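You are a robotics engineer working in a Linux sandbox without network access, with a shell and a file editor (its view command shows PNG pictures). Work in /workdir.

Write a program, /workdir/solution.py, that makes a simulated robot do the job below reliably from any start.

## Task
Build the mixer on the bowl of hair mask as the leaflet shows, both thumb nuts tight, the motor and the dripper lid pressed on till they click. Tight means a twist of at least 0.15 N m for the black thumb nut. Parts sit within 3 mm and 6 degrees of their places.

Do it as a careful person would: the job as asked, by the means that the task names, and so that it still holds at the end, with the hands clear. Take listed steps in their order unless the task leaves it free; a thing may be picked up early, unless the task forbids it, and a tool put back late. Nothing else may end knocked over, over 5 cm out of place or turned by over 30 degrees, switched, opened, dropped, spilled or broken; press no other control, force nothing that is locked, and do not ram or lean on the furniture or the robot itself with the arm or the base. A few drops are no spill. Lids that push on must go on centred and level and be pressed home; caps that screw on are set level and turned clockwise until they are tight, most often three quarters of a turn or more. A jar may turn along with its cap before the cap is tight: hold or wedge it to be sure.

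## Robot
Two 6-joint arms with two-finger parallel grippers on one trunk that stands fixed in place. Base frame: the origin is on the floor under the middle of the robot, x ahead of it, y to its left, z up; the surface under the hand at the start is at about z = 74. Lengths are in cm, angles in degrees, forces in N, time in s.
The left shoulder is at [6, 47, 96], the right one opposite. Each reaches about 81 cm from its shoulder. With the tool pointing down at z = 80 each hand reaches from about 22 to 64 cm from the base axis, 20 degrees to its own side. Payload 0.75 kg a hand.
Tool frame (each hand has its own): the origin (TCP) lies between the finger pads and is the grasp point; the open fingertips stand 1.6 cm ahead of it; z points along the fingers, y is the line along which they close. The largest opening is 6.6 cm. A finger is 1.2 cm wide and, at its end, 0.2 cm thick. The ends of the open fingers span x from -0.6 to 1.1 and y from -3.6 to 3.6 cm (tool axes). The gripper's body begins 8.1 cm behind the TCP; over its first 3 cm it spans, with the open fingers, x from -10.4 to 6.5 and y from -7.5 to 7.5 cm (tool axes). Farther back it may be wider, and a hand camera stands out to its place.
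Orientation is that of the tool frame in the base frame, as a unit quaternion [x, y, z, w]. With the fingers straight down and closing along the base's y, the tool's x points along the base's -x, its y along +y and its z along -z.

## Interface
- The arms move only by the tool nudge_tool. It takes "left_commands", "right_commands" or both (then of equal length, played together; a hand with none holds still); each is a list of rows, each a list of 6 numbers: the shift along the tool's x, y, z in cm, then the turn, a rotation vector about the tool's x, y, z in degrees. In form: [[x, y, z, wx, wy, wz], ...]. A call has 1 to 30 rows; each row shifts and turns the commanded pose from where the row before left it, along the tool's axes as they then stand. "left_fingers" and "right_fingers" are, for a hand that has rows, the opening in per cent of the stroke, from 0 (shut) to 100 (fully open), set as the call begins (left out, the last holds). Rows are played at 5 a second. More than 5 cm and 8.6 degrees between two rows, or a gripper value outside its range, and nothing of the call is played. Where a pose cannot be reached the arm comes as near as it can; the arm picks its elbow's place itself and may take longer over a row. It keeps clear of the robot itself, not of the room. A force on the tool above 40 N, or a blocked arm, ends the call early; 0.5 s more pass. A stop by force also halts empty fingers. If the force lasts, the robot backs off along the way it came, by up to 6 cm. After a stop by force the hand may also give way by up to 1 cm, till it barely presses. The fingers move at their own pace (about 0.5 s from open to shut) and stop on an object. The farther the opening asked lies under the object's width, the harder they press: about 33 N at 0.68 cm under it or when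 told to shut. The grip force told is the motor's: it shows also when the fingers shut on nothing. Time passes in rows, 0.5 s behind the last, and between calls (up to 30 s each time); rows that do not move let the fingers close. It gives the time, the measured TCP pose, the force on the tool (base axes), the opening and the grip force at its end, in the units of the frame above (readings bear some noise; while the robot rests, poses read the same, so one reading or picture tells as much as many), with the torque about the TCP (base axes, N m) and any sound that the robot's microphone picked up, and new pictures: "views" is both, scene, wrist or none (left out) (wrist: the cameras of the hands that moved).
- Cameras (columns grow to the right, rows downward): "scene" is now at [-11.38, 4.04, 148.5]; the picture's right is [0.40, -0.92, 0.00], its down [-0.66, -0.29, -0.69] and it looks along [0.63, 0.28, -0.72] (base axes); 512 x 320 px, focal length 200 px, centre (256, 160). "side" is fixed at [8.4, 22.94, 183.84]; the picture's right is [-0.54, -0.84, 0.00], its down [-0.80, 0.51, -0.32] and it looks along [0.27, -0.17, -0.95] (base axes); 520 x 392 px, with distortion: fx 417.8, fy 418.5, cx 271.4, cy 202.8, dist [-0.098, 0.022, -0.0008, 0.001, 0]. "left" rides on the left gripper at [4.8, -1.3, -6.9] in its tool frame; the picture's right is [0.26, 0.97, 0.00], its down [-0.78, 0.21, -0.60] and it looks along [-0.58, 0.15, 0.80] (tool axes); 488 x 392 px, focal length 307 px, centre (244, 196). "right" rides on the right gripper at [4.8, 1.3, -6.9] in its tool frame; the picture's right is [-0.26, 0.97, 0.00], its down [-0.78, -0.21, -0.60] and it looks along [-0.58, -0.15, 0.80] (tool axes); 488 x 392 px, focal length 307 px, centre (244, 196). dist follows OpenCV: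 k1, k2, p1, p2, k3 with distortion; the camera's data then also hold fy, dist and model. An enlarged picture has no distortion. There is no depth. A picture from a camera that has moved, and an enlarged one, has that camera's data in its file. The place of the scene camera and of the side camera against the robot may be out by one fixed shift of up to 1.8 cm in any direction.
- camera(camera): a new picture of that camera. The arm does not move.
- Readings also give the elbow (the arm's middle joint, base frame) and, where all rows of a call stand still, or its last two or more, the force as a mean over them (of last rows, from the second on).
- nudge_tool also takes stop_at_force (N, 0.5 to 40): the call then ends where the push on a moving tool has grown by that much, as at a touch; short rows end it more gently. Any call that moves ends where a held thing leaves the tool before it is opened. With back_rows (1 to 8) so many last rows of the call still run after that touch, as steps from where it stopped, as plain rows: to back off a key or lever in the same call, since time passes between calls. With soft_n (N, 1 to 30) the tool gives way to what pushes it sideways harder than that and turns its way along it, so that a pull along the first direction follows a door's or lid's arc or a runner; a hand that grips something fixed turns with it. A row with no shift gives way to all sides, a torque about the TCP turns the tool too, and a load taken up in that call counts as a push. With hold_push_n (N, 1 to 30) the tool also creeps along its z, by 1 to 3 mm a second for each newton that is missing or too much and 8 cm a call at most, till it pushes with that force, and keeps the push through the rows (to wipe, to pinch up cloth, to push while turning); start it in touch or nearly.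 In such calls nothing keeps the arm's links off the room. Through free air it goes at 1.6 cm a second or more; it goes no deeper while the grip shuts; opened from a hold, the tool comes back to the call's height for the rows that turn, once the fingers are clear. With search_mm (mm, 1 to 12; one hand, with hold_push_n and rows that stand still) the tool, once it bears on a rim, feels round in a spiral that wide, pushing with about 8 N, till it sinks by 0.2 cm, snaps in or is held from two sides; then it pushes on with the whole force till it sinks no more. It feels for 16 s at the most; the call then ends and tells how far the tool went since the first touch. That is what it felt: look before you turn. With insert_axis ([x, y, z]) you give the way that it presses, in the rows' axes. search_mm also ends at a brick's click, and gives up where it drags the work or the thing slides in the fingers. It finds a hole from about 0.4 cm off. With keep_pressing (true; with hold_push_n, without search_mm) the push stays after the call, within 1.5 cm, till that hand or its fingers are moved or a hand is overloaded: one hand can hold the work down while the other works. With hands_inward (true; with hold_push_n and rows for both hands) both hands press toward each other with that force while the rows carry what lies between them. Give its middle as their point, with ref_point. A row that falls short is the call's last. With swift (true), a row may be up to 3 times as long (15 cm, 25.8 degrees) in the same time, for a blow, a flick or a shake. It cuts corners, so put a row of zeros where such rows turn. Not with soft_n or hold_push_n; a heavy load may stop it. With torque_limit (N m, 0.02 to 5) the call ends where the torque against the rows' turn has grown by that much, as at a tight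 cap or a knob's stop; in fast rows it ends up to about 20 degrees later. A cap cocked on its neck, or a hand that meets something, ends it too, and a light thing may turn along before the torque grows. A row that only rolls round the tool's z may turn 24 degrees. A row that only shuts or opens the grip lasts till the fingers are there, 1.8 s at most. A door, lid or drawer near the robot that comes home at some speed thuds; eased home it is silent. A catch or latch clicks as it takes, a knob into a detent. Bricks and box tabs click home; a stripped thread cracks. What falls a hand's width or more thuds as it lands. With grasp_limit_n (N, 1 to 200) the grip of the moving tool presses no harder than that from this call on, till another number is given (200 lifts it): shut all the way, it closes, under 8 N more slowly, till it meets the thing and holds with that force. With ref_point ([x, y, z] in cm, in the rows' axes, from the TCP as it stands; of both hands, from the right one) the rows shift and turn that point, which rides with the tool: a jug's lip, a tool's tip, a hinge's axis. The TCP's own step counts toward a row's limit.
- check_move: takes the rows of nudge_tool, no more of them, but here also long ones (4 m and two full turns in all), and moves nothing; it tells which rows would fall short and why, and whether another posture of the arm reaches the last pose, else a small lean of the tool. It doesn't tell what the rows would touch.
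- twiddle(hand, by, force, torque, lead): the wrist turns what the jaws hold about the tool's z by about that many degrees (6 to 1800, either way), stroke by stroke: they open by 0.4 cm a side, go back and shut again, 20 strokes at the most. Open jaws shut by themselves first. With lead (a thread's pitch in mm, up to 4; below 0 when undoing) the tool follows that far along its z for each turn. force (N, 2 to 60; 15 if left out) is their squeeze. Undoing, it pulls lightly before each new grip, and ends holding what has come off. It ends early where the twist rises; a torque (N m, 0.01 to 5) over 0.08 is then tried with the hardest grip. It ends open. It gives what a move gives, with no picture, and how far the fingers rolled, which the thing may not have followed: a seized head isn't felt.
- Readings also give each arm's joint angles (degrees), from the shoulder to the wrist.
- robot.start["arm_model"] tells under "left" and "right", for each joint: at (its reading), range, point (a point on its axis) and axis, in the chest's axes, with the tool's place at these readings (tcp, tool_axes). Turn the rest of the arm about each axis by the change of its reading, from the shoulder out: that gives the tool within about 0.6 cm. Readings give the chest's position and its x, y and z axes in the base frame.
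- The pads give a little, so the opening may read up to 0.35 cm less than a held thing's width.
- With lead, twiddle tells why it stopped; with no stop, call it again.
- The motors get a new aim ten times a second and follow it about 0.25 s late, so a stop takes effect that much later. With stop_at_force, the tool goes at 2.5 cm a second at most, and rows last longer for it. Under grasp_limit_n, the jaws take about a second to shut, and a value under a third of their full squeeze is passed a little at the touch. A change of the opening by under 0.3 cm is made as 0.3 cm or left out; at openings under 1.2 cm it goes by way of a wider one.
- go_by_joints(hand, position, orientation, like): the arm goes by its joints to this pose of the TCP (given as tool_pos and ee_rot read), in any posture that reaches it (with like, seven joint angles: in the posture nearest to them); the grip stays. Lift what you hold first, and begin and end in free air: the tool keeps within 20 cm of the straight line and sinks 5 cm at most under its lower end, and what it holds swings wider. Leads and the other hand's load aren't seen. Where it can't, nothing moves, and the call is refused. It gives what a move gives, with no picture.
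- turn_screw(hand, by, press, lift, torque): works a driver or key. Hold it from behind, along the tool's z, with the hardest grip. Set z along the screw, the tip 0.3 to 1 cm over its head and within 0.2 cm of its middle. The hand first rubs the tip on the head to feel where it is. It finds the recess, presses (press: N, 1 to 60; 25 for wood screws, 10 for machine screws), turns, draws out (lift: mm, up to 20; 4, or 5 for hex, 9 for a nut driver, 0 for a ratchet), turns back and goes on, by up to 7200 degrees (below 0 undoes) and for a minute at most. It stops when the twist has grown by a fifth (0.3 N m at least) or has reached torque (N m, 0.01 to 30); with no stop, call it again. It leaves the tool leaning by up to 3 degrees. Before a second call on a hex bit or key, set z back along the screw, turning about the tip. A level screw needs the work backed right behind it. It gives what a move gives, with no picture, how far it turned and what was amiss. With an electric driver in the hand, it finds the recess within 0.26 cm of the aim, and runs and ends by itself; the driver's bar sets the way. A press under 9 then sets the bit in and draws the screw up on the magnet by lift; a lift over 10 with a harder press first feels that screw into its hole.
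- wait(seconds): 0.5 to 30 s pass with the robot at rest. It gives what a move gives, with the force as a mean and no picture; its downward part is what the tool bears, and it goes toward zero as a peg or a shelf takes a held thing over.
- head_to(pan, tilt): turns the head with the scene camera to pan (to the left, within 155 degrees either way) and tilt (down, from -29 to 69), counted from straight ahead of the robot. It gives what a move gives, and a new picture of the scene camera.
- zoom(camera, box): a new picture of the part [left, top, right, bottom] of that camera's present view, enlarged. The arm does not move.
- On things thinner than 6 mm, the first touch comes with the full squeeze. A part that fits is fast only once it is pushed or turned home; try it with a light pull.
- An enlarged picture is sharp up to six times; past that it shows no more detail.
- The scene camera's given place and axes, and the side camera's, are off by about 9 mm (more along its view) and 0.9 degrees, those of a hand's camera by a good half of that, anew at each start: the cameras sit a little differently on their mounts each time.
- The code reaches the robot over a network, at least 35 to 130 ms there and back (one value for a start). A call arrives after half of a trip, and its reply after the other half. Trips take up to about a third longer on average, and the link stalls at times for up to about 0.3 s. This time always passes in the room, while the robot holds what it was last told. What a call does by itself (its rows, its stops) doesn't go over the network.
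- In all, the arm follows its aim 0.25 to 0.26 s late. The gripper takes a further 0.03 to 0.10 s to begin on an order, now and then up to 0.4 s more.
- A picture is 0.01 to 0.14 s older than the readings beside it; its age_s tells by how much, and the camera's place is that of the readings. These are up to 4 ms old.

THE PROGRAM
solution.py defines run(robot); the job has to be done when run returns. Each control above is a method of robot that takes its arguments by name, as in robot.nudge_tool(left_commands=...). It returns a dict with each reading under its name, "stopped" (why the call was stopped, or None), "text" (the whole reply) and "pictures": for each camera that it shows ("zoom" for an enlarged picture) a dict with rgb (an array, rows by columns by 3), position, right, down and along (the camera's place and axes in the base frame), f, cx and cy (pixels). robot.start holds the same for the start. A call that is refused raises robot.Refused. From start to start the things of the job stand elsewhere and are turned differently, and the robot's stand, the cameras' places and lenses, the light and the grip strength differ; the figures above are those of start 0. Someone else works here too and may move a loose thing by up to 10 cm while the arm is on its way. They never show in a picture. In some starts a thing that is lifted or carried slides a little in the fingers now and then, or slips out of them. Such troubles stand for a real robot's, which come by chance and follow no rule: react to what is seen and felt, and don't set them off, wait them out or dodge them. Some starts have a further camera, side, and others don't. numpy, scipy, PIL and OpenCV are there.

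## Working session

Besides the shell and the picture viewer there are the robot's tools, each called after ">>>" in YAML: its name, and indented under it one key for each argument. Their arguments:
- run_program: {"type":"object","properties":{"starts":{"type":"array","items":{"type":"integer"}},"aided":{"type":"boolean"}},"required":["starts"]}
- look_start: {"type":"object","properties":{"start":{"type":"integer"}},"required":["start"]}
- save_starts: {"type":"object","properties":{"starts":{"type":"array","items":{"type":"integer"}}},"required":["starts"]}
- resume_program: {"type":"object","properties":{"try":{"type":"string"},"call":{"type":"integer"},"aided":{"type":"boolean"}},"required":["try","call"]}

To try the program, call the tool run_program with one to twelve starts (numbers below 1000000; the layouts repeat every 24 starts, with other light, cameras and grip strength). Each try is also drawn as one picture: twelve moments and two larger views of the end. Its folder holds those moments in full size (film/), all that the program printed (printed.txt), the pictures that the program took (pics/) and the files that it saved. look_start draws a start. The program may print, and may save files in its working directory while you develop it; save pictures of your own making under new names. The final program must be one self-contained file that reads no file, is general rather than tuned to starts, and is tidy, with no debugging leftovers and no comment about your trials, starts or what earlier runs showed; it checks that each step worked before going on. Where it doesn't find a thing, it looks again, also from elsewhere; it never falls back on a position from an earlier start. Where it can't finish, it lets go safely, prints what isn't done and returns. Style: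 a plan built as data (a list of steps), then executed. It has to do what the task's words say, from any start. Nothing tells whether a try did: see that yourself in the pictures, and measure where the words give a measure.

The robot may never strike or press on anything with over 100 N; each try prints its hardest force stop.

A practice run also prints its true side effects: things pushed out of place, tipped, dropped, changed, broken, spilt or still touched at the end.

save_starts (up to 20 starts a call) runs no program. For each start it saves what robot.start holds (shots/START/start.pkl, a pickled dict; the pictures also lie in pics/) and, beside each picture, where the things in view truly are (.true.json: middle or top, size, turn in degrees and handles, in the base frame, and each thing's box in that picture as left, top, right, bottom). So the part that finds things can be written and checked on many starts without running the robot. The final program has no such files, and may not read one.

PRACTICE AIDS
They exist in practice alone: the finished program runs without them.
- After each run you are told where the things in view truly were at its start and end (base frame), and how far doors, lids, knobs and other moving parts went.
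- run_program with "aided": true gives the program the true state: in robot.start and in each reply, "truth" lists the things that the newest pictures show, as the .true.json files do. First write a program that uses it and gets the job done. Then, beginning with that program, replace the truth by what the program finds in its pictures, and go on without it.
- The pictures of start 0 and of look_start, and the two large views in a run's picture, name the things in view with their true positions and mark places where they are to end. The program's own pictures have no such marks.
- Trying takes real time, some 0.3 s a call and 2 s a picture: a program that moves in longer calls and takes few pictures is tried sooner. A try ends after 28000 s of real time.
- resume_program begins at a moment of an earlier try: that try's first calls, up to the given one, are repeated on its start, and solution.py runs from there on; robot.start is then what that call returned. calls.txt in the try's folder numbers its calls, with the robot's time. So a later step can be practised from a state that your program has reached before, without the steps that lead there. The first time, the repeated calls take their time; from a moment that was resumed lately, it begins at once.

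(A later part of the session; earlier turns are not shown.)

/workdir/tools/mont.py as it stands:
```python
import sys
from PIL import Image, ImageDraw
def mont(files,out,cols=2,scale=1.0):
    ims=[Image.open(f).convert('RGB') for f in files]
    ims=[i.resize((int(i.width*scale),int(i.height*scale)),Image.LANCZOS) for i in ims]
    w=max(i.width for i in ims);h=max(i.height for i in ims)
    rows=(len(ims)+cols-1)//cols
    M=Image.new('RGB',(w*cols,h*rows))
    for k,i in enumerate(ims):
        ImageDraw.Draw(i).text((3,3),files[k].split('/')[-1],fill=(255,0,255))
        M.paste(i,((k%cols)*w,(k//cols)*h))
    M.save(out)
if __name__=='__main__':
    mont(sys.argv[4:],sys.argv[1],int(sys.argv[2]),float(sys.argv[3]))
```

>>> run_program:
  starts: [0]
  aided: true

```text
start 0: the program ran to its end; ended at 59 s after 77 calls; force stops 0; side effects: none; picture: runs/006_start0/film.png
truly, at the start (base frame, cm): mixer bowl middle [46.6, 19.0, 78.4], turned -99.0 degrees; wire beater middle [34.2, 56.9, 80.0], turned -25.0 degrees; orange gear middle [33.9, -25.6, 75.4], turned 122.0 degrees; wire beater middle [35.0, 37.4, 80.0], turned -135.0 degrees; grey bush middle [41.6, 59.8, 75.5], turned -95.0 degrees; orange gear middle [57.9, -23.8, 75.6], turned 105.0 degrees; bowl lid middle [50.5, 39.7, 77.5], turned 78.0 degrees; blue gear middle [37.4, -6.7, 76.1], turned 91.0 degrees; gear cover middle [45.4, -6.2, 77.2], turned -92.0 degrees; oil dripper middle [57.8, 2.2, 77.1], turned 139.0 degrees; red drip pin middle [57.3, -18.1, 78.7], turned -92.0 degrees; black thumb nut middle [55.7, -14.8, 75.8], turned -109.0 degrees; black thumb nut middle [37.0, -1.3, 75.8], turned -4.0 degrees; cordless motor middle [47.2, -23.2, 77.0],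 turned 74.0 degrees; dripper lid middle [60.6, -12.1, 75.5], turned -97.0 degrees; parts board middle [46.5, -11.7, 77.3], turned -92.0 degrees
truly, at the end (base frame, cm): mixer bowl middle [46.6, 19.0, 78.4], turned -99.0 degrees; wire beater middle [34.2, 56.9, 80.0], turned -25.0 degrees; orange gear middle [33.1, -26.3, 75.3], turned 127.0 degrees; wire beater middle [35.0, 37.4, 80.0], turned -135.0 degrees; grey bush middle [41.6, 59.8, 75.5], turned -95.0 degrees; orange gear middle [56.9, -25.2, 75.6], turned 103.0 degrees; bowl lid middle [50.5, 39.7, 77.5], turned 78.0 degrees; blue gear middle [37.1, -7.2, 76.1], turned 89.0 degrees; gear cover middle [44.8, -6.7, 77.2], turned -96.0 degrees; oil dripper middle [57.8, 2.2, 77.1], turned 139.0 degrees; red drip pin middle [56.5, -19.4, 78.7], turned -95.0 degrees; black thumb nut middle [55.1, -15.8, 75.8], turned -112.0 degrees; black thumb nut middle [36.9, -1.8, 75.8], turned -7.0 degrees; cordless motor middle [46.1, -24.5, 77.0], turned -117.0 degrees; dripper lid middle [60.1, -13.6, 75.5], turned -99.0 degrees; parts board middle [46.1, -12.7, 77.3], turned -94.0 degrees
 [10.7, 3.7, -8.1] T [-0.07, 0.24, -0.04] gap 6.59 q [24.8, 32.2, 0.0, 107.8, -1.9, 6.1, 2.7] t 29.0
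cordless motor right p [ 43.7  -24.32  86.08] err [-0.11 -0.1   0.12] rot [ 0.34 -0.38  0.  ] F [-7.7, -5.5, 1.1] T [0.03, -0.3, 0.1] gap 6.59 q [31.0, 24.3, 0.0, 95.3, 0.2, 60.0, 0.8] t 33.2
cordless motor right p [ 39.92 -26.28  81.99] err [ 0.02  0.2  -0.37] rot [0.14 0.54 0.72] F [7.6, 4.4, -6.9] T [-0.17, 0.17, 0.03] gap 6.59 q [31.5, 13.0, 0.0, 135.1, 2.2, -2.7, -1.4] t 35.5
dripper lid right p [ 39.81 -26.29  82.9 ] err [-17.45 -13.02  -1.56] rot [ 18.68 -29.08  -2.29] F [-3.1, -0.4, -4.6] T [0.17, -0.26, -0.11] gap 6.59 q [31.6, 11.2, 0.0, 135.0, 10.1, -0.6, -8.8] t 37.4
dripper lid right p [ 38.88 -27.02  78.04] err [-14.57 -11.31  -2.82] rot [ 18.58 -29.64  -2.61] F [-0.5, -1.5, 6.4] T [-0.12, 0.26, 0.09] gap 6.59 q [32.3, 41.5, 0.0, 147.4, 2.0, -78.9, 0.8] t 39.5
black thumb nut right p [ 27.36 -22.76  82.42] err [ -8.09 -20.     0.3 ] rot [ 34.5  -41.92 -12.8 ] F [-0.8, -5.1, 4.1] T [0.12, -0.19, 0.13] gap 6.59 q [63.5, 13.5, 0.0, 157.8, 34.9, -46.7, -15.7] t 43.1
black thumb nut right p [ 27.75 -22.46  82.26] err [ -5.88 -17.01   2.48] rot [ 12.48 -20.61 -17.24] F [4.8, 1.0, 9.3] T [-0.18, 0.65, 0.07] gap 6.59 q [63.8, 18.1, 0.0, 158.1, 32.0, -55.2, -9.9] t 44.3
blue gear right p [ 27.72 -22.67  81.96] err [ -7.67 -14.33  -1.34] rot [ 36.45 -44.59 -11.52] F [0.6, 1.1, -1.8] T [0.1, 0.39, -0.48] gap 6.59 q [63.4, 18.2, 0.0, 158.1, 31.8, -54.2, -8.9] t 46.1
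blue gear right p [ 27.73 -22.68  81.93] err [ -5.4  -11.44   1.39] rot [ 11.61 -19.57 -14.34] F [1.2, 0.3, -3.3] T [0.16, 0.34, -0.33] gap 6.59 q [63.3, 18.1, 0.0, 158.1, 31.7, -53.9, -8.9] t 47.2
gear cover right p [ 37.75 -21.48  78.98] err [ -3.86 -12.87  -8.94] rot [ 10.08 -20.21 -12.41] F [-6.7, -5.7, 3.1] T [0.21, -0.12, 0.13] gap 6.59 q [42.9, 20.8, 0.0, 123.9, 149.0, -16.6, -142.2] t 50.5
gear cover right p [ 37.82 -21.61  78.26] err [-0.07 -9.14 -5.22] rot [ -8.57   2.75 -14.82] F [0.0, 0.6, 3.3] T [-0.2, -0.03, -0.18] gap 6.59 q [43.4, 21.5, 0.0, 127.8, 113.9, -10.7, -105.9] t 51.6
oil dripper right p [ 54.26 -13.62  78.92] err [  1.65 -12.34  -7.98] rot [ -8.77   3.2  -13.75] F [-19.3, -12.1, 3.0] T [0.08, -0.32, -0.01] gap 6.59 q [36.5, 60.0, 0.0, 43.5, 174.5, -75.0, -172.4] t 55.7
oil dripper right p [ 52.47 -16.01  77.11] err [  2.44 -12.27  -6.27] rot [ -6.77   2.27 -15.69] F [10.7, 6.9, 7.2] T [0.15, 0.42, -0.24] gap 6.59 q [36.5, 41.0, 0.0, 91.3, 157.4, -20.7, -153.3] t 57.6
```

```bash
cd /workdir; cd runs/006_start0; python3 ../../tools/mont.py ../../v/a.png 4 1 $(ls *[01].png | head -12); python3 ../../tools/mont.py ../../v/b.png 4 1 $(ls *[01].png | tail -n +13)
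```

```text
(no output)
```

View /workdir/v/a.png

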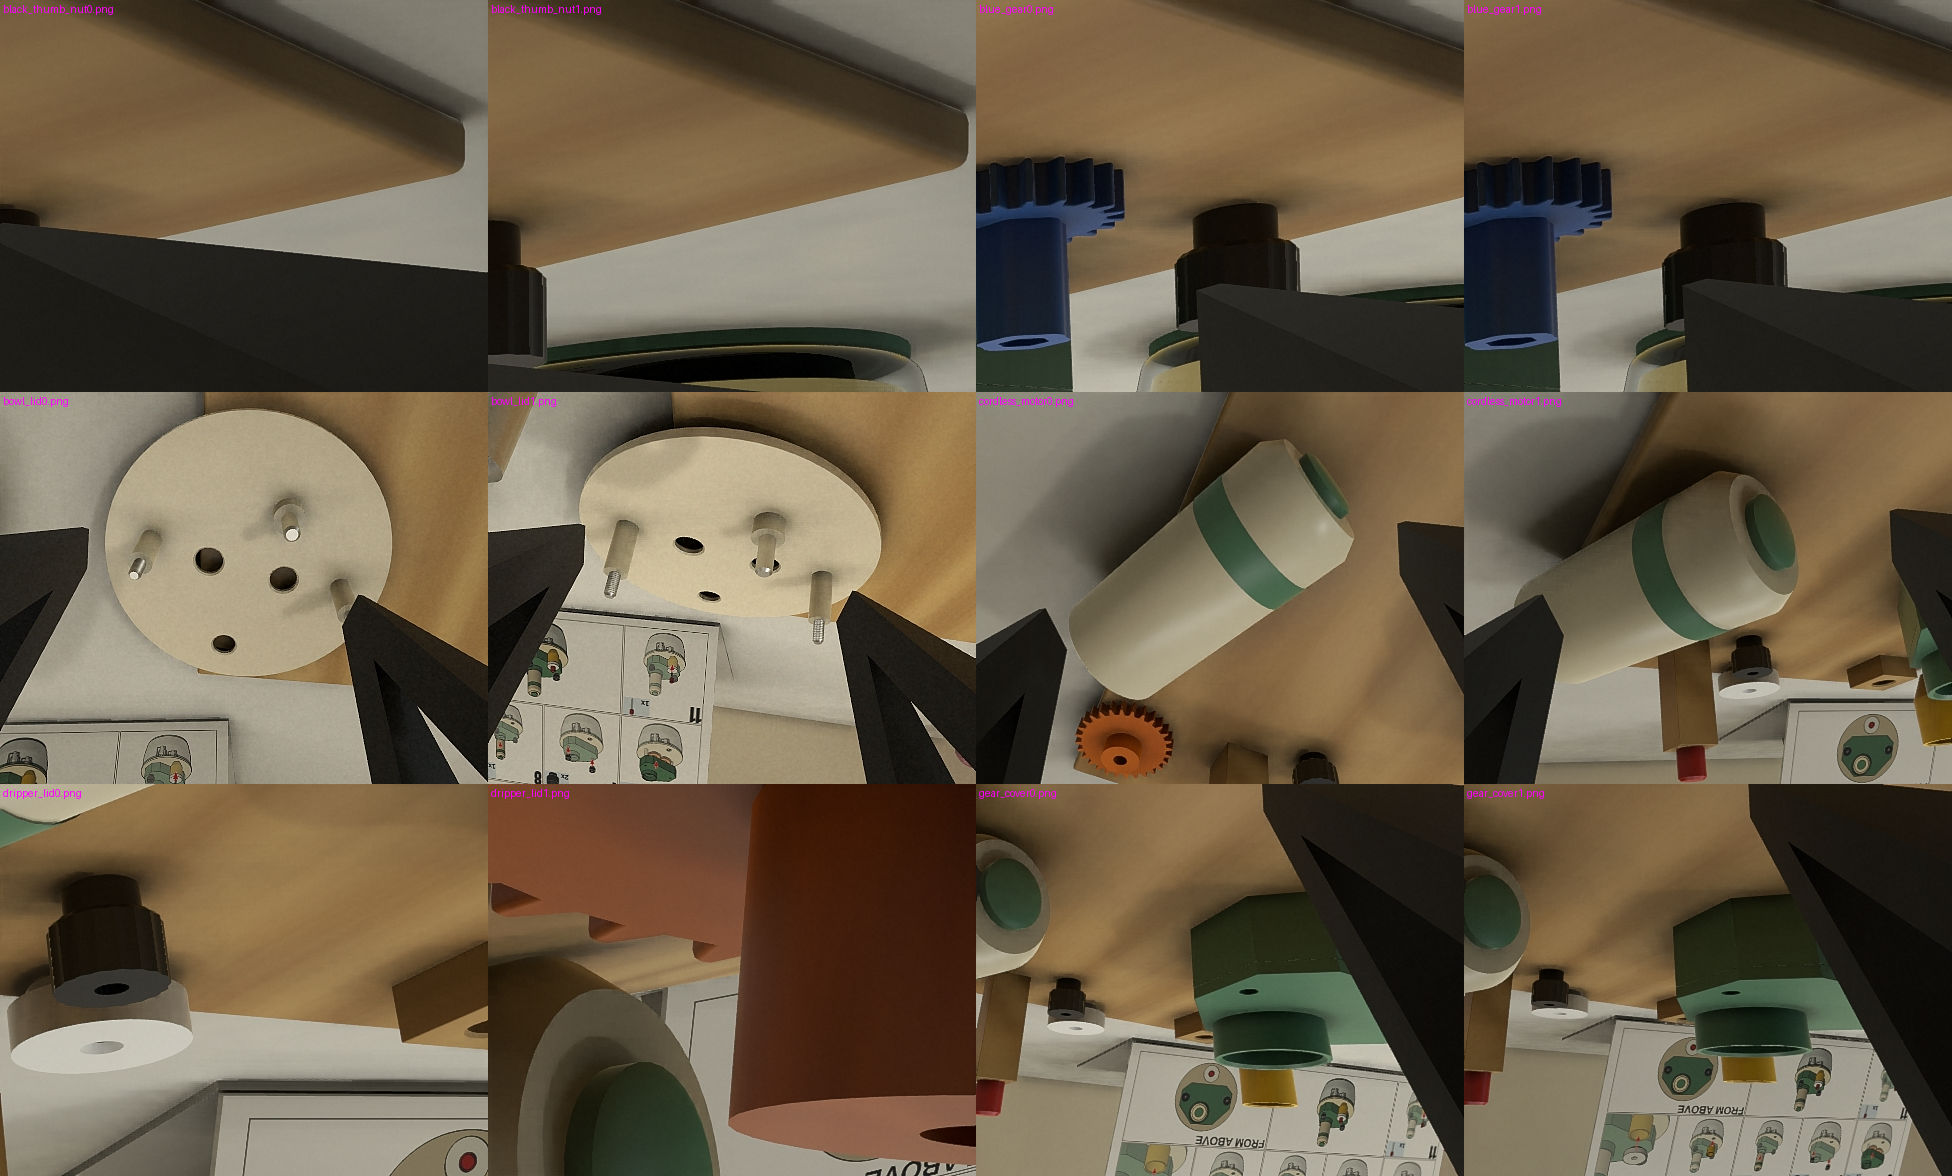

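View /workdir/v/b.png

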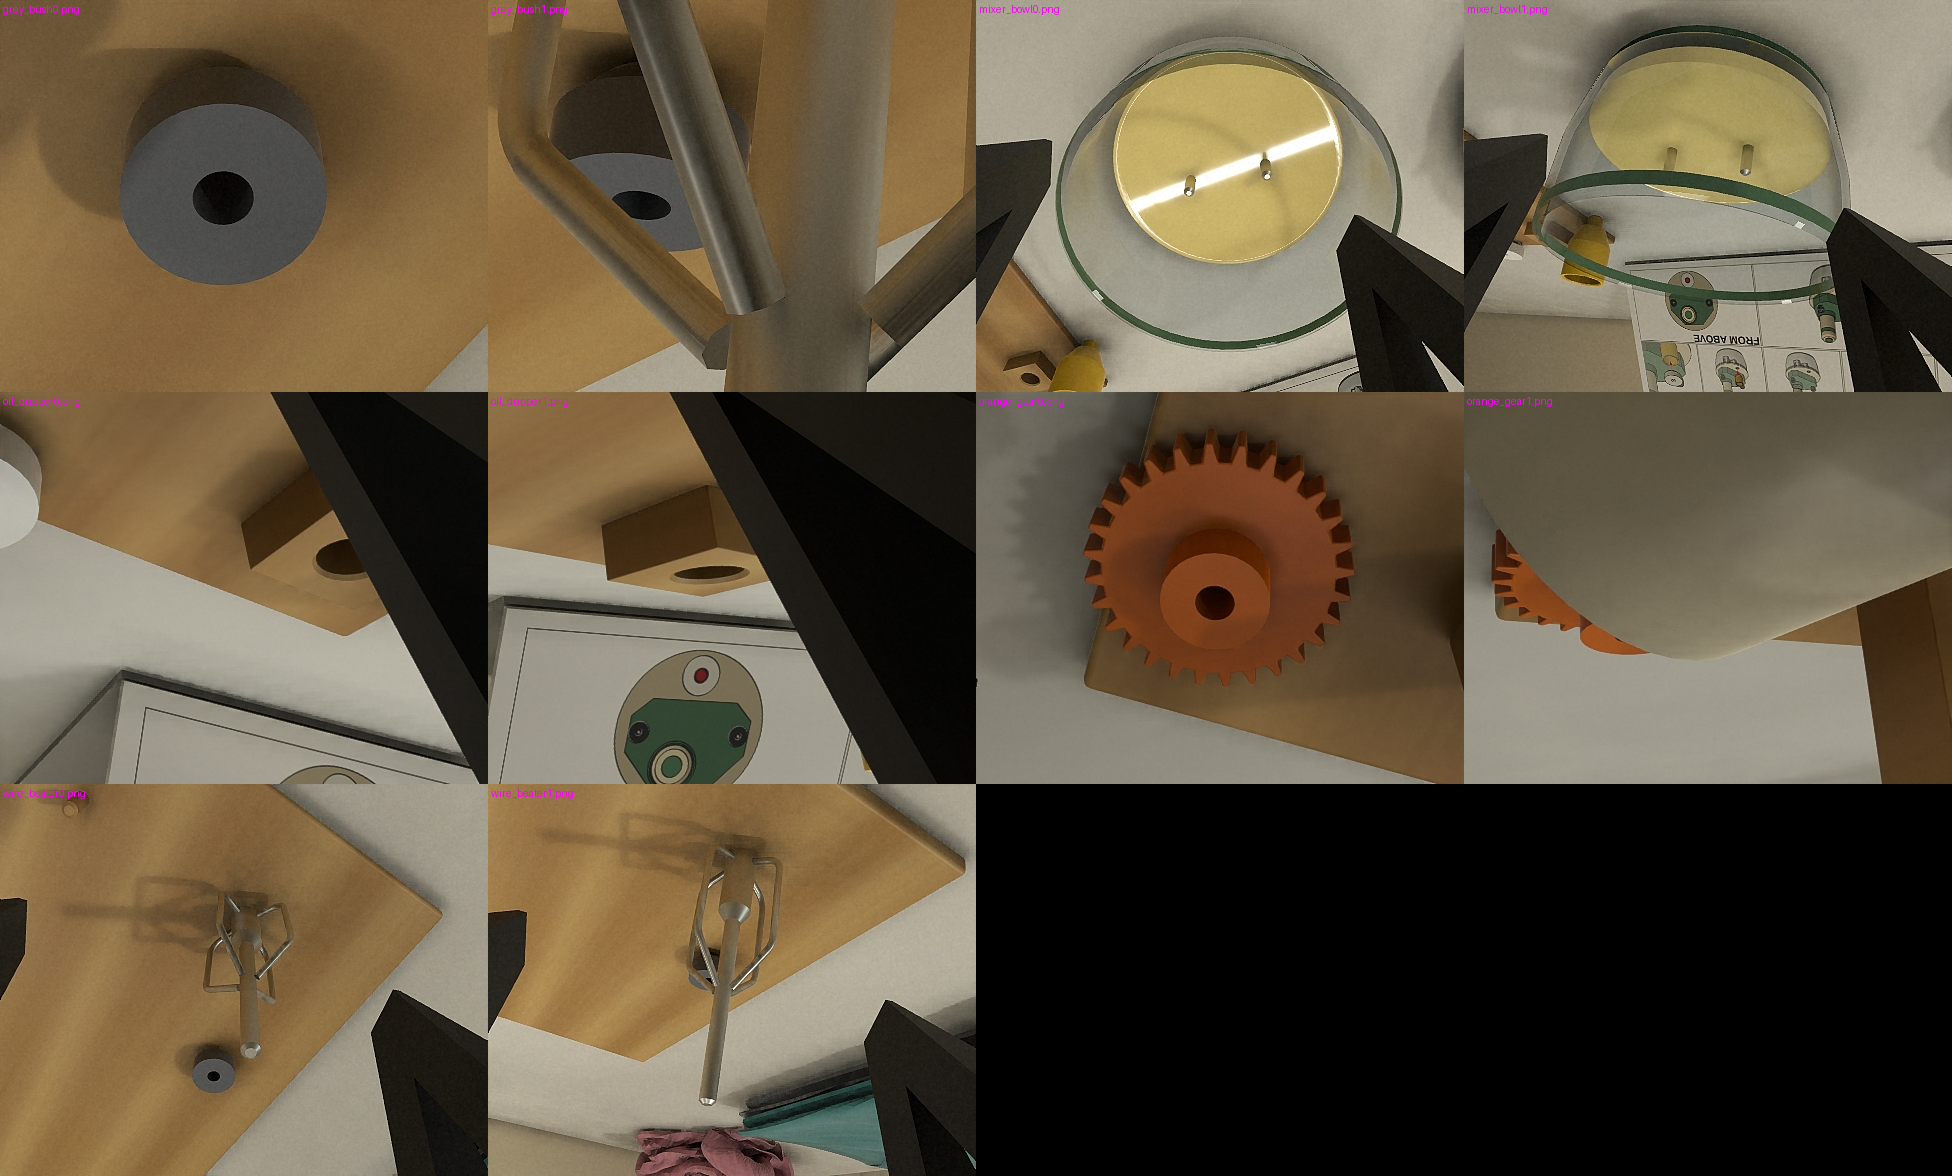

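```bash
cd /workdir; python3 tools/mont.py v/a.png 4 0.95 $(for i in 1 2 3 4 5 6 7 8 9 10 11 12 13 14 15 16 17 18 19 0; do cp shots/$i/pics/000_scene.png /tmp/s$i.png; echo /tmp/s$i.png; done); python3 - <<'E'
import pickle
for s in range(20):
    d=pickle.load(open(f'/workdir/shots/{s}/start.pkl','rb'))
    P=d['pictures']
    print(s,d['chest position'],d['left_tool_pos'],d['right_tool_pos'],d['head pan, tilt'],[(k,P[k]['f'],P[k]['rgb'].shape[:2]) for k in P], P['scene']['position'], P['side']['position'])
E
```

```text
0 [0.01, -0.01, 95.99] [32.89, 12.86, 104.47] [34.48, -23.5, 105.35] [23.5, 46.3] [('scene', 200.1, (320, 512)), ('right', 306.6, (392, 488)), ('left', 306.6, (392, 488)), ('side', 417.8, (392, 520))] [-11.38   4.04 148.5 ] [  8.4   22.94 183.84]
1 [-0.0, 0.02, 95.99] [30.58, 17.78, 106.45] [33.6, -10.65, 97.36] [14.0, 46.5] [('scene', 195.8, (320, 512)), ('right', 306.6, (392, 488)), ('left', 306.6, (392, 488)), ('side', 436.9, (392, 520))] [-10.87   2.45 148.46] [ 22.38  29.44 186.01]
2 [-0.0, 0.01, 96.01] [34.52, 6.94, 99.66] [35.66, -21.76, 103.97] [-1.0, 51.8] [('scene', 191.5, (320, 512)), ('right', 306.6, (392, 488)), ('left', 306.6, (392, 488)), ('side', 386.4, (392, 520))] [-11.26  -0.16 147.56] [ 11.35  13.22 184.04]
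3 [-0.0, -0.0, 95.99] [34.9, 4.91, 102.22] [38.85, -25.86, 101.27] [-1.5, 50.0] [('scene', 221.7, (320, 512)), ('right', 306.6, (392, 488)), ('left', 306.6, (392, 488)), ('side', 453.9, (392, 520))] [-11.02  -0.26 147.86] [ 15.15  14.84 182.4 ]
4 [-0.01, 0.02, 96.02] [33.69, 10.29, 99.8] [36.83, -19.61, 100.49] [6.2, 43.3] [('scene', 240.8, (320, 512)), ('right', 306.6, (392, 488)), ('left', 306.6, (392, 488)), ('side', 342.4, (392, 520))] [-10.26   1.13 149.03] [ 48.87   1.19 187.4 ]
5 [0.0, -0.01, 96.0] [26.68, 11.1, 107.35] [32.36, -14.08, 102.92] [20.5, 45.5] [('scene', 232.8, (320, 512)), ('right', 306.6, (392, 488)), ('left', 306.6, (392, 488)), ('side', 411.2, (392, 520))] [-11.1    3.59 148.64] [ 10.68   7.65 180.71]
6 [0.0, -0.0, 96.0] [31.73, 15.52, 103.68] [32.88, -12.7, 100.82] [22.9, 50.1] [('scene', 234.2, (320, 512)), ('right', 306.6, (392, 488)), ('left', 306.6, (392, 488)), ('side', 376.8, (392, 520))] [-11.8    3.75 147.83] [ 15.48  16.92 186.63]
7 [-0.01, -0.01, 96.0] [31.48, 16.0, 106.98] [33.01, -12.4, 103.31] [5.0, 58.7] [('scene', 191.5, (320, 512)), ('right', 306.6, (392, 488)), ('left', 306.6, (392, 488)), ('side', 463.2, (392, 520))] [-12.32   0.74 146.48] [ 20.24  27.23 187.85]
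8 [-0.01, -0.0, 96.01] [26.53, 11.37, 106.31] [32.48, -13.81, 104.73] [31.7, 53.1] [('scene', 195.4, (320, 512)), ('right', 306.6, (392, 488)), ('left', 306.6, (392, 488)), ('side', 491.1, (392, 520))] [-12.82   4.85 147.35] [ 20.05  61.83 216.99]
9 [0.02, -0.02, 96.0] [33.74, 10.14, 97.29] [37.29, -18.77, 101.63] [11.1, 49.2] [('scene', 240.6, (320, 512)), ('right', 306.6, (392, 488)), ('left', 306.6, (392, 488)), ('side', 439.6, (392, 520))] [-11.1    1.88 147.98] [ 17.36  24.87 179.14]
10 [-0.0, -0.0, 96.0] [32.98, 12.69, 100.05] [37.71, -17.74, 100.43] [15.6, 59.4] [('scene', 218.1, (320, 512)), ('right', 306.6, (392, 488)), ('left', 306.6, (392, 488)), ('side', 476.9, (392, 520))] [-12.71   2.23 146.38] [  9.63  23.79 181.37]
11 [-0.02, -0.01, 96.0] [35.02, 3.46, 100.07] [39.42, -30.14, 102.96] [6.4, 53.9] [('scene', 192.1, (320, 512)), ('right', 306.6, (392, 488)), ('left', 306.6, (392, 488)), ('side', 386.9, (392, 520))] [-11.62   1.02 147.21] [ 25.05   2.7  187.73]
12 [-0.0, -0.0, 95.99] [34.13, 8.81, 103.04] [29.39, -19.72, 110.08] [4.4, 52.3] [('scene', 210.3, (320, 512)), ('right', 306.6, (392, 488)), ('left', 306.6, (392, 488)), ('side', 387.1, (392, 520))] [-11.36   0.72 147.48] [ 64.79  16.58 185.89]
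13 [0.01, -0.0, 96.01] [32.67, 13.41, 102.64] [34.04, -8.91, 97.37] [4.4, 56.0] [('scene', 228.9, (320, 512)), ('right', 306.6, (392, 488)), ('left', 306.6, (392, 488)), ('side', 481.3, (392, 520))] [-11.9    0.67 146.88] [ 13.09  55.79 212.92]
14 [0.01, -0.01, 96.0] [34.25, 8.17, 101.48] [30.32, -18.04, 106.8] [17.2, 57.7] [('scene', 264.9, (320, 512)), ('right', 306.6, (392, 488)), ('left', 306.6, (392, 488)), ('side', 423.0, (392, 520))] [-12.52   2.53 146.62] [ 18.8   24.96 184.56]
15 [0.02, 0.01, 95.99] [33.57, 10.67, 97.38] [31.53, -15.94, 107.21] [8.6, 53.8] [('scene', 212.2, (320, 512)), ('right', 306.6, (392, 488)), ('left', 306.6, (392, 488)), ('side', 453.0, (392, 520))] [-11.65   1.36 147.23] [ 11.91  22.11 179.83]
16 [-0.01, 0.0, 95.99] [36.63, 19.98, 102.62] [33.97, -9.28, 97.33] [8.2, 51.4] [('scene', 203.6, (320, 512)), ('right', 306.6, (392, 488)), ('left', 306.6, (392, 488)), ('side', 491.1, (392, 520))] [-11.31   1.34 147.61] [  9.51  32.13 214.88]
17 [0.01, -0.0, 95.99] [33.77, 10.21, 102.32] [32.01, -14.91, 102.49] [6.4, 45.6] [('scene', 248.2, (320, 512)), ('right', 306.6, (392, 488)), ('left', 306.6, (392, 488)), ('side', 417.3, (392, 520))] [-10.53   1.14 148.62] [ 22.55  19.17 183.07]
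18 [0.01, 0.01, 95.99] [31.39, 16.27, 106.23] [31.6, -15.68, 103.66] [6.8, 46.4] [('scene', 210.9, (320, 512)), ('right', 306.6, (392, 488)), ('left', 306.6, (392, 488)), ('side', 472.0, (392, 520))] [-10.63   1.21 148.48] [  5.94  30.16 184.79]
19 [-0.0, 0.0, 96.0] [27.87, 7.55, 105.99] [35.37, -22.2, 105.58] [-1.8, 53.9] [('scene', 222.7, (320, 512)), ('right', 306.6, (392, 488)), ('left', 306.6, (392, 488)), ('side', 371.3, (392, 520))] [-11.56  -0.29 147.22] [ 25.08  32.78 184.35]
```

View /workdir/v/a.png

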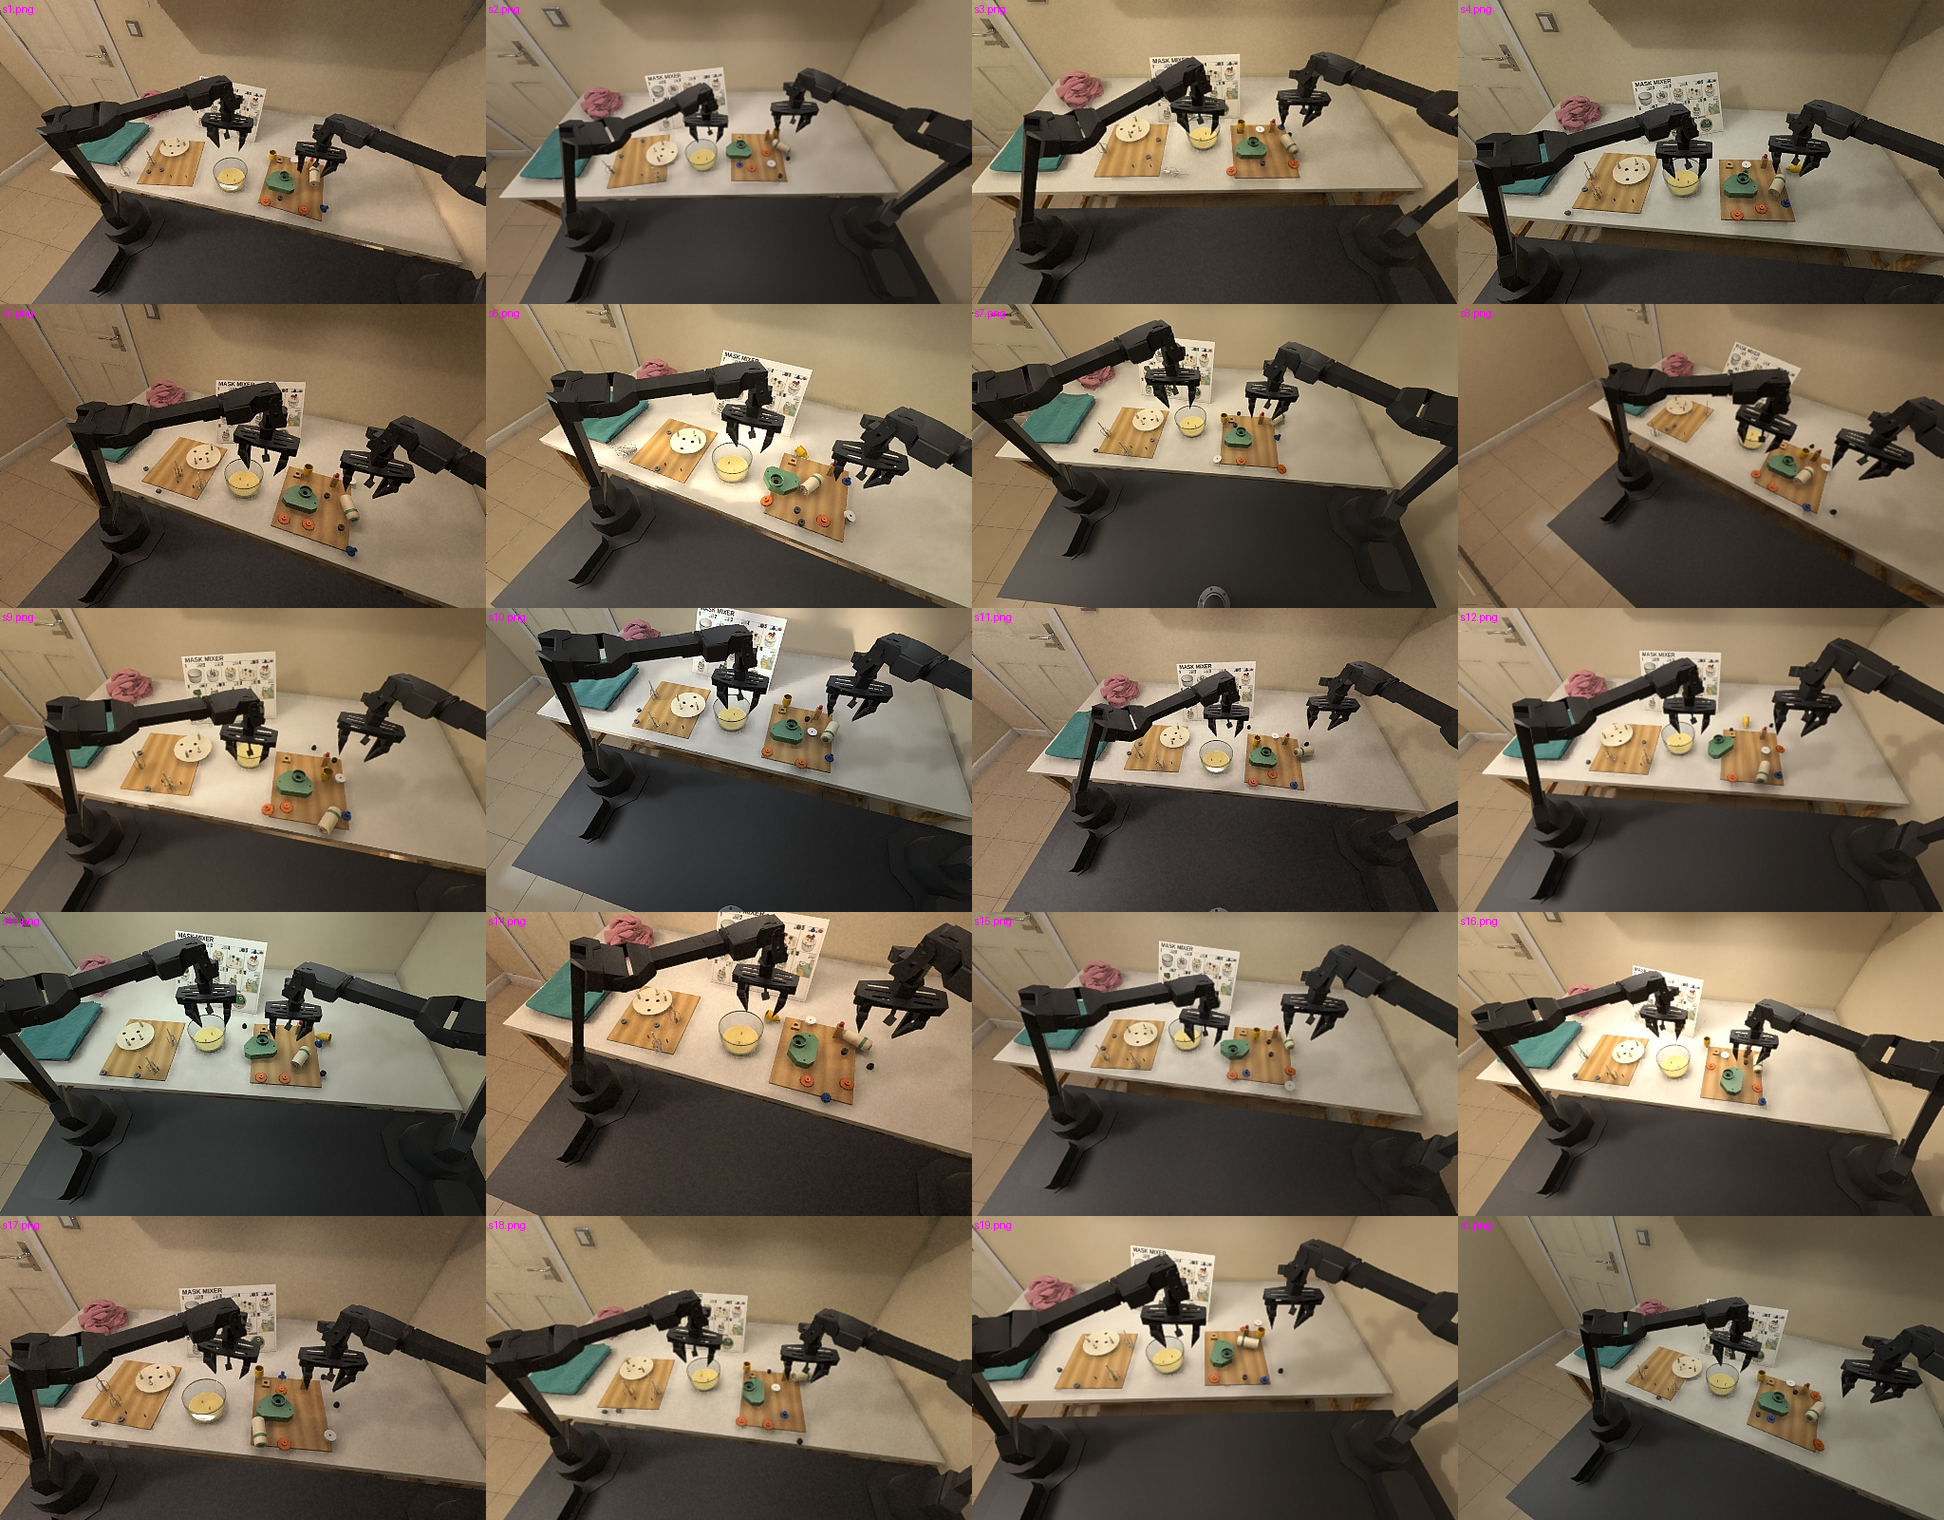

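```bash
cd /workdir; cat > kin0.py <<'E'
import numpy as np, pickle
from scipy.spatial.transform import Rotation as Rot
from PIL import Image
np.set_printoptions(precision=2,suppress=True,linewidth=180)
def rot(ax,a):
    a=np.radians(a); c,s=np.cos(a),np.sin(a); R=np.eye(3); i,j=(ax+1)%3,(ax+2)%3
    R[i,i]=R[j,j]=c; R[j,i]=s; R[i,j]=-s; return R
Rx=lambda a:rot(0,a); Ry=lambda a:rot(1,a); Rz=lambda a:rot(2,a)
DOWN=np.diag([-1.,1,-1]); T0=np.array([[0,0,1],[0,1,0],[-1,0,0.]])
def tool(az,tilt=0,roll=0): return Rz(az)@Ry(-tilt)@DOWN@Rz(roll)
SH={'left':np.array([6,47,96.]),'right':np.array([6,-47,96.])}; M={'left':-1,'right':1}
def az(h,p): return np.degrees(np.arctan2(p[1]-SH[h][1],p[0]-SH[h][0]))
def chain(h,q):
    m=M[h]; R0=Rz(m*q[0]); R1=R0@Ry(q[1]); e=SH[h]+R1@[6,0,30]; R2=R1@Ry(q[2]-90); w=e+R2@[30,0,0]
    R3=R2@Rx(m*q[3]); R4=R3@Ry(q[4]); R5=R4@Rx(m*q[5]); p=w+R5@[20,0,0]
    return p,R5@T0,np.array([SH[h],SH[h],e,w,w,w]),np.array([[0,0,m],R0[:,1],R0[:,1],m*R2[:,0],R3[:,1],m*R4[:,0]])
def fk(h,q): return chain(h,q)[:2]
def jac(h,q):
    p,R,P,A=chain(h,q); return np.vstack([np.cross(A,p-P).T,A.T])
def ik(h,p,R,near=None):
    m=M[h]; w=np.array(p)-20*R[:,2]-SH[h]; a=np.degrees(np.arctan2(w[1],w[0])); r=np.hypot(w[0],w[1]); d=np.hypot(r,w[2]); L=np.hypot(6,30)
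    if d>L+30: return None
    A=np.degrees(np.arccos((L*L+d*d-900)/(2*L*d))); E=np.degrees(np.arccos((L*L+900-d*d)/(60*L))); off=np.degrees(np.arctan2(6,30))
    q1=np.degrees(np.arctan2(r,w[2]))-A-off; q2=180-E+off
    W=(Rz(a)@Ry(q1+q2-90)).T@R@T0.T
    q4=np.degrees(np.arccos(np.clip(W[0,0],-1,1))); q3=np.degrees(np.arctan2(W[1,0],-W[2,0])); q5=np.degrees(np.arctan2(W[0,1],W[0,2]))
    return np.array([m*a,q1,q2,m*q3,q4,m*q5])
def q6(r,h): return np.delete(np.array(r[h+'_joint angles'],float),2)
def pose(r,h): return np.array(r[h+'_tool_pos'],float),Rot.from_quat(r[h+'_ee_rot']).as_matrix()
CAM={'left':(np.array([4.8,-1.3,-6.9]),np.array([[0.26,0.97,0],[-0.78,0.21,-0.6],[-0.58,0.15,0.8]]).T),
     'right':(np.array([4.8,1.3,-6.9]),np.array([[-0.26,0.97,0],[-0.78,-0.21,-0.6],[-0.58,-0.15,0.8]]).T)}
class B:
    def __init__(s,robot):
        s.r=robot; s.last=robot.start; s.cmd={h:ik(h,*pose(s.last,h)) for h in SH}; s.log=[]
    def goq(s,h,q,f=None,still=1,sp=1,**k):
        q0=s.cmd[h]; q=np.array(q,float)
        for n in range(1,200):
            P=[fk(h,q0+(q-q0)*i/n) for i in range(n+1)]
            rows=[np.r_[a[1].T@(b[0]-a[0]),Rot.from_matrix(a[1].T@b[1]).as_rotvec(degrees=True)] for a,b in zip(P,P[1:])]
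            if max(np.linalg.norm(r[:3]) for r in rows)<3.5*sp and max(np.linalg.norm(r[3:]) for r in rows)<8*sp: break
        rows=[r.tolist() for r in rows]+[[0]*6]*still
        while rows:
            a={h+'_commands':rows[:30]}; rows=rows[30:]
            if f is not None:a[h+'_fingers']=f
            s.last=s.r.nudge_tool(**a,**k)
            if s.last['stopped']: print('STOP',s.last['stopped']); break
        s.cmd[h]=q; s.log.append((h,q.copy(),{k:v for k,v in s.last.items() if k not in('pictures','truth')})); return s.last
    def move(s,h,p,R,**k):
        q=ik(h,p,R)
        if q is None or q[4]<10 or q[4]>124 or abs(q[3])>170 or abs(q[5])>172 or q[1]>68: print('no ik',p,q); return None
        return s.goq(h,q,**k)
    def pic(s,cam,name,box=None):
        r=s.r.camera(camera=cam) if box is None else s.r.zoom(camera=cam,box=[float(b) for b in box])
        p=r['pictures'][cam if box is None else 'zoom']
        Image.fromarray(p['rgb']).save(name+'.png')
        d=dict(p); d['state']={k:v for k,v in s.last.items() if k not in('pictures','text')}; d['cam']=cam; d['truth']=r.get('truth'); d['cmd']=dict(s.cmd)
        pickle.dump(d,open(name+'.pkl','wb')); return p
def view(b,h,target,dist,tilt=0,roll=0,v=-0.15,daz=0):
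    target=np.array(target,float)
    R=tool(az(h,target)+daz,tilt,roll); t,C=CAM[h]
    d=C@np.array([0,v,1.]); d/=np.linalg.norm(d)
    return b.move(h,target-R@(t+d*dist),R)
def proj(p,X):
    d=np.array(X)-p['position']; z=d@p['along']
    return np.array([p['cx']+p['f']*(d@p['right'])/z,p['cy']+p['f']*(d@p['down'])/z]),z
E
cat > solution.py <<'E'
import sys,os,time
sys.path.insert(0,'/workdir')
from kin0 import *
def run(robot):
    t0=time.time(); print('wall',t0)
    b=B(robot); T=robot.start['truth']
    def thing(n): return [np.array(t['centre']) for t in T if t['name']==n][0]
    h='left'
    b.move('right',[30,-45,105],tool(0))
    b.move(h,[42,30,103],tool(-20))
    q=b.cmd[h].copy()
    for j in range(6):
        st=[0.15,0.25,0.25,0.3,0.3,0.3][j]
        for d in [4,1,1,-1,-1,-1,-1,-1,-1,-4,2,2,2,-2]:
            q[j]+=d*st; b.goq(h,q,still=2)
    print('wall',time.time()-t0)
    c=thing('bowl lid'); c[2]=76
    rng=np.random.default_rng(1); k=0
    while k<24:
        dist=rng.uniform(23,34); tilt=rng.uniform(-30,20); roll=rng.uniform(-150,150)*(k%3>0); daz=rng.uniform(-60,60)*(k%2)
        if view(b,h,c,dist,tilt,roll,-0.2,daz) is None: continue
        b.pic(h,'lid%02d'%k); k+=1
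    b.move(h,[36,25,108],tool(-20))
    for f in (100,70,40,15,0):
        b.goq(h,b.cmd[h],f=f,still=4); b.pic(h,'fl%d'%f)
        b.goq('right',b.cmd['right'],f=f,still=4); b.pic('right','fr%d'%f)
    pickle.dump(b.log,open('log.pkl','wb'))
    print('wall',time.time()-t0)
E
python3 - <<'E'
from kin0 import *
for s in range(3):
    d=pickle.load(open(f'/workdir/shots/{s}/start.pkl','rb'))
    for h in SH:
        p,R=pose(d,h); print(ik(h,p,R),q6(d,h),fk(h,np.delete(d['arm_model'][h]['at'],2))[0]-p)
        P=d['pictures'][h]; C=np.array([P['right'],P['down'],P['along']]).T
        print(R.T@(P['position']-p),(R.T@C).T.round(3).tolist())
E
```

```text
[51.76 15.49 72.3   0.02 93.11 51.65] [51.8 15.6 72.2  0.1 93.1 51.5] [ 0.01 -0.04 -0.02]
[ 4.75 -1.3  -6.95] [[0.256, 0.967, 0.001], [-0.775, 0.205, -0.598], [-0.578, 0.152, 0.802]]
[39.48  2.33 88.41  0.08 90.09 39.37] [39.5  2.4 88.4  0.2 90.  39.3] [ 0.02  0.03 -0.03]
[ 4.83  1.27 -6.89] [[-0.255, 0.967, -0.002], [-0.775, -0.206, -0.597], [-0.578, -0.151, 0.802]]
[49.98  4.8  83.19 -0.09 92.84 49.86] [50.   4.9 83.1  0.  92.9 49.8] [ 0.02 -0.05 -0.03]
[ 4.85 -1.32 -6.95] [[0.256, 0.967, 0.0], [-0.776, 0.205, -0.596], [-0.576, 0.152, 0.803]]
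[52.87 20.96 77.69 -0.19 82.36 52.67] [52.9 21.  77.7 -0.1 82.3 52.6] [ 0.    0.04 -0.05]
[ 4.8   1.3  -6.89] [[-0.257, 0.966, -0.001], [-0.775, -0.206, -0.597], [-0.577, -0.152, 0.803]]
[54.52 28.25 61.61  0.07 91.03 54.3 ] [54.5 28.4 61.5  0.1 91.  54.3] [ 0.01 -0.04 -0.06]
[ 4.8  -1.2  -6.91] [[0.258, 0.966, -0.0], [-0.776, 0.207, -0.596], [-0.576, 0.154, 0.803]]
[40.39  6.24 86.05  0.02 88.44 39.93] [40.4  6.3 86.   0.  88.5 40. ] [ 0.01  0.03 -0.03]
[ 4.74  1.28 -6.92] [[-0.257, 0.967, 0.001], [-0.776, -0.206, -0.597], [-0.577, -0.154, 0.802]]
```

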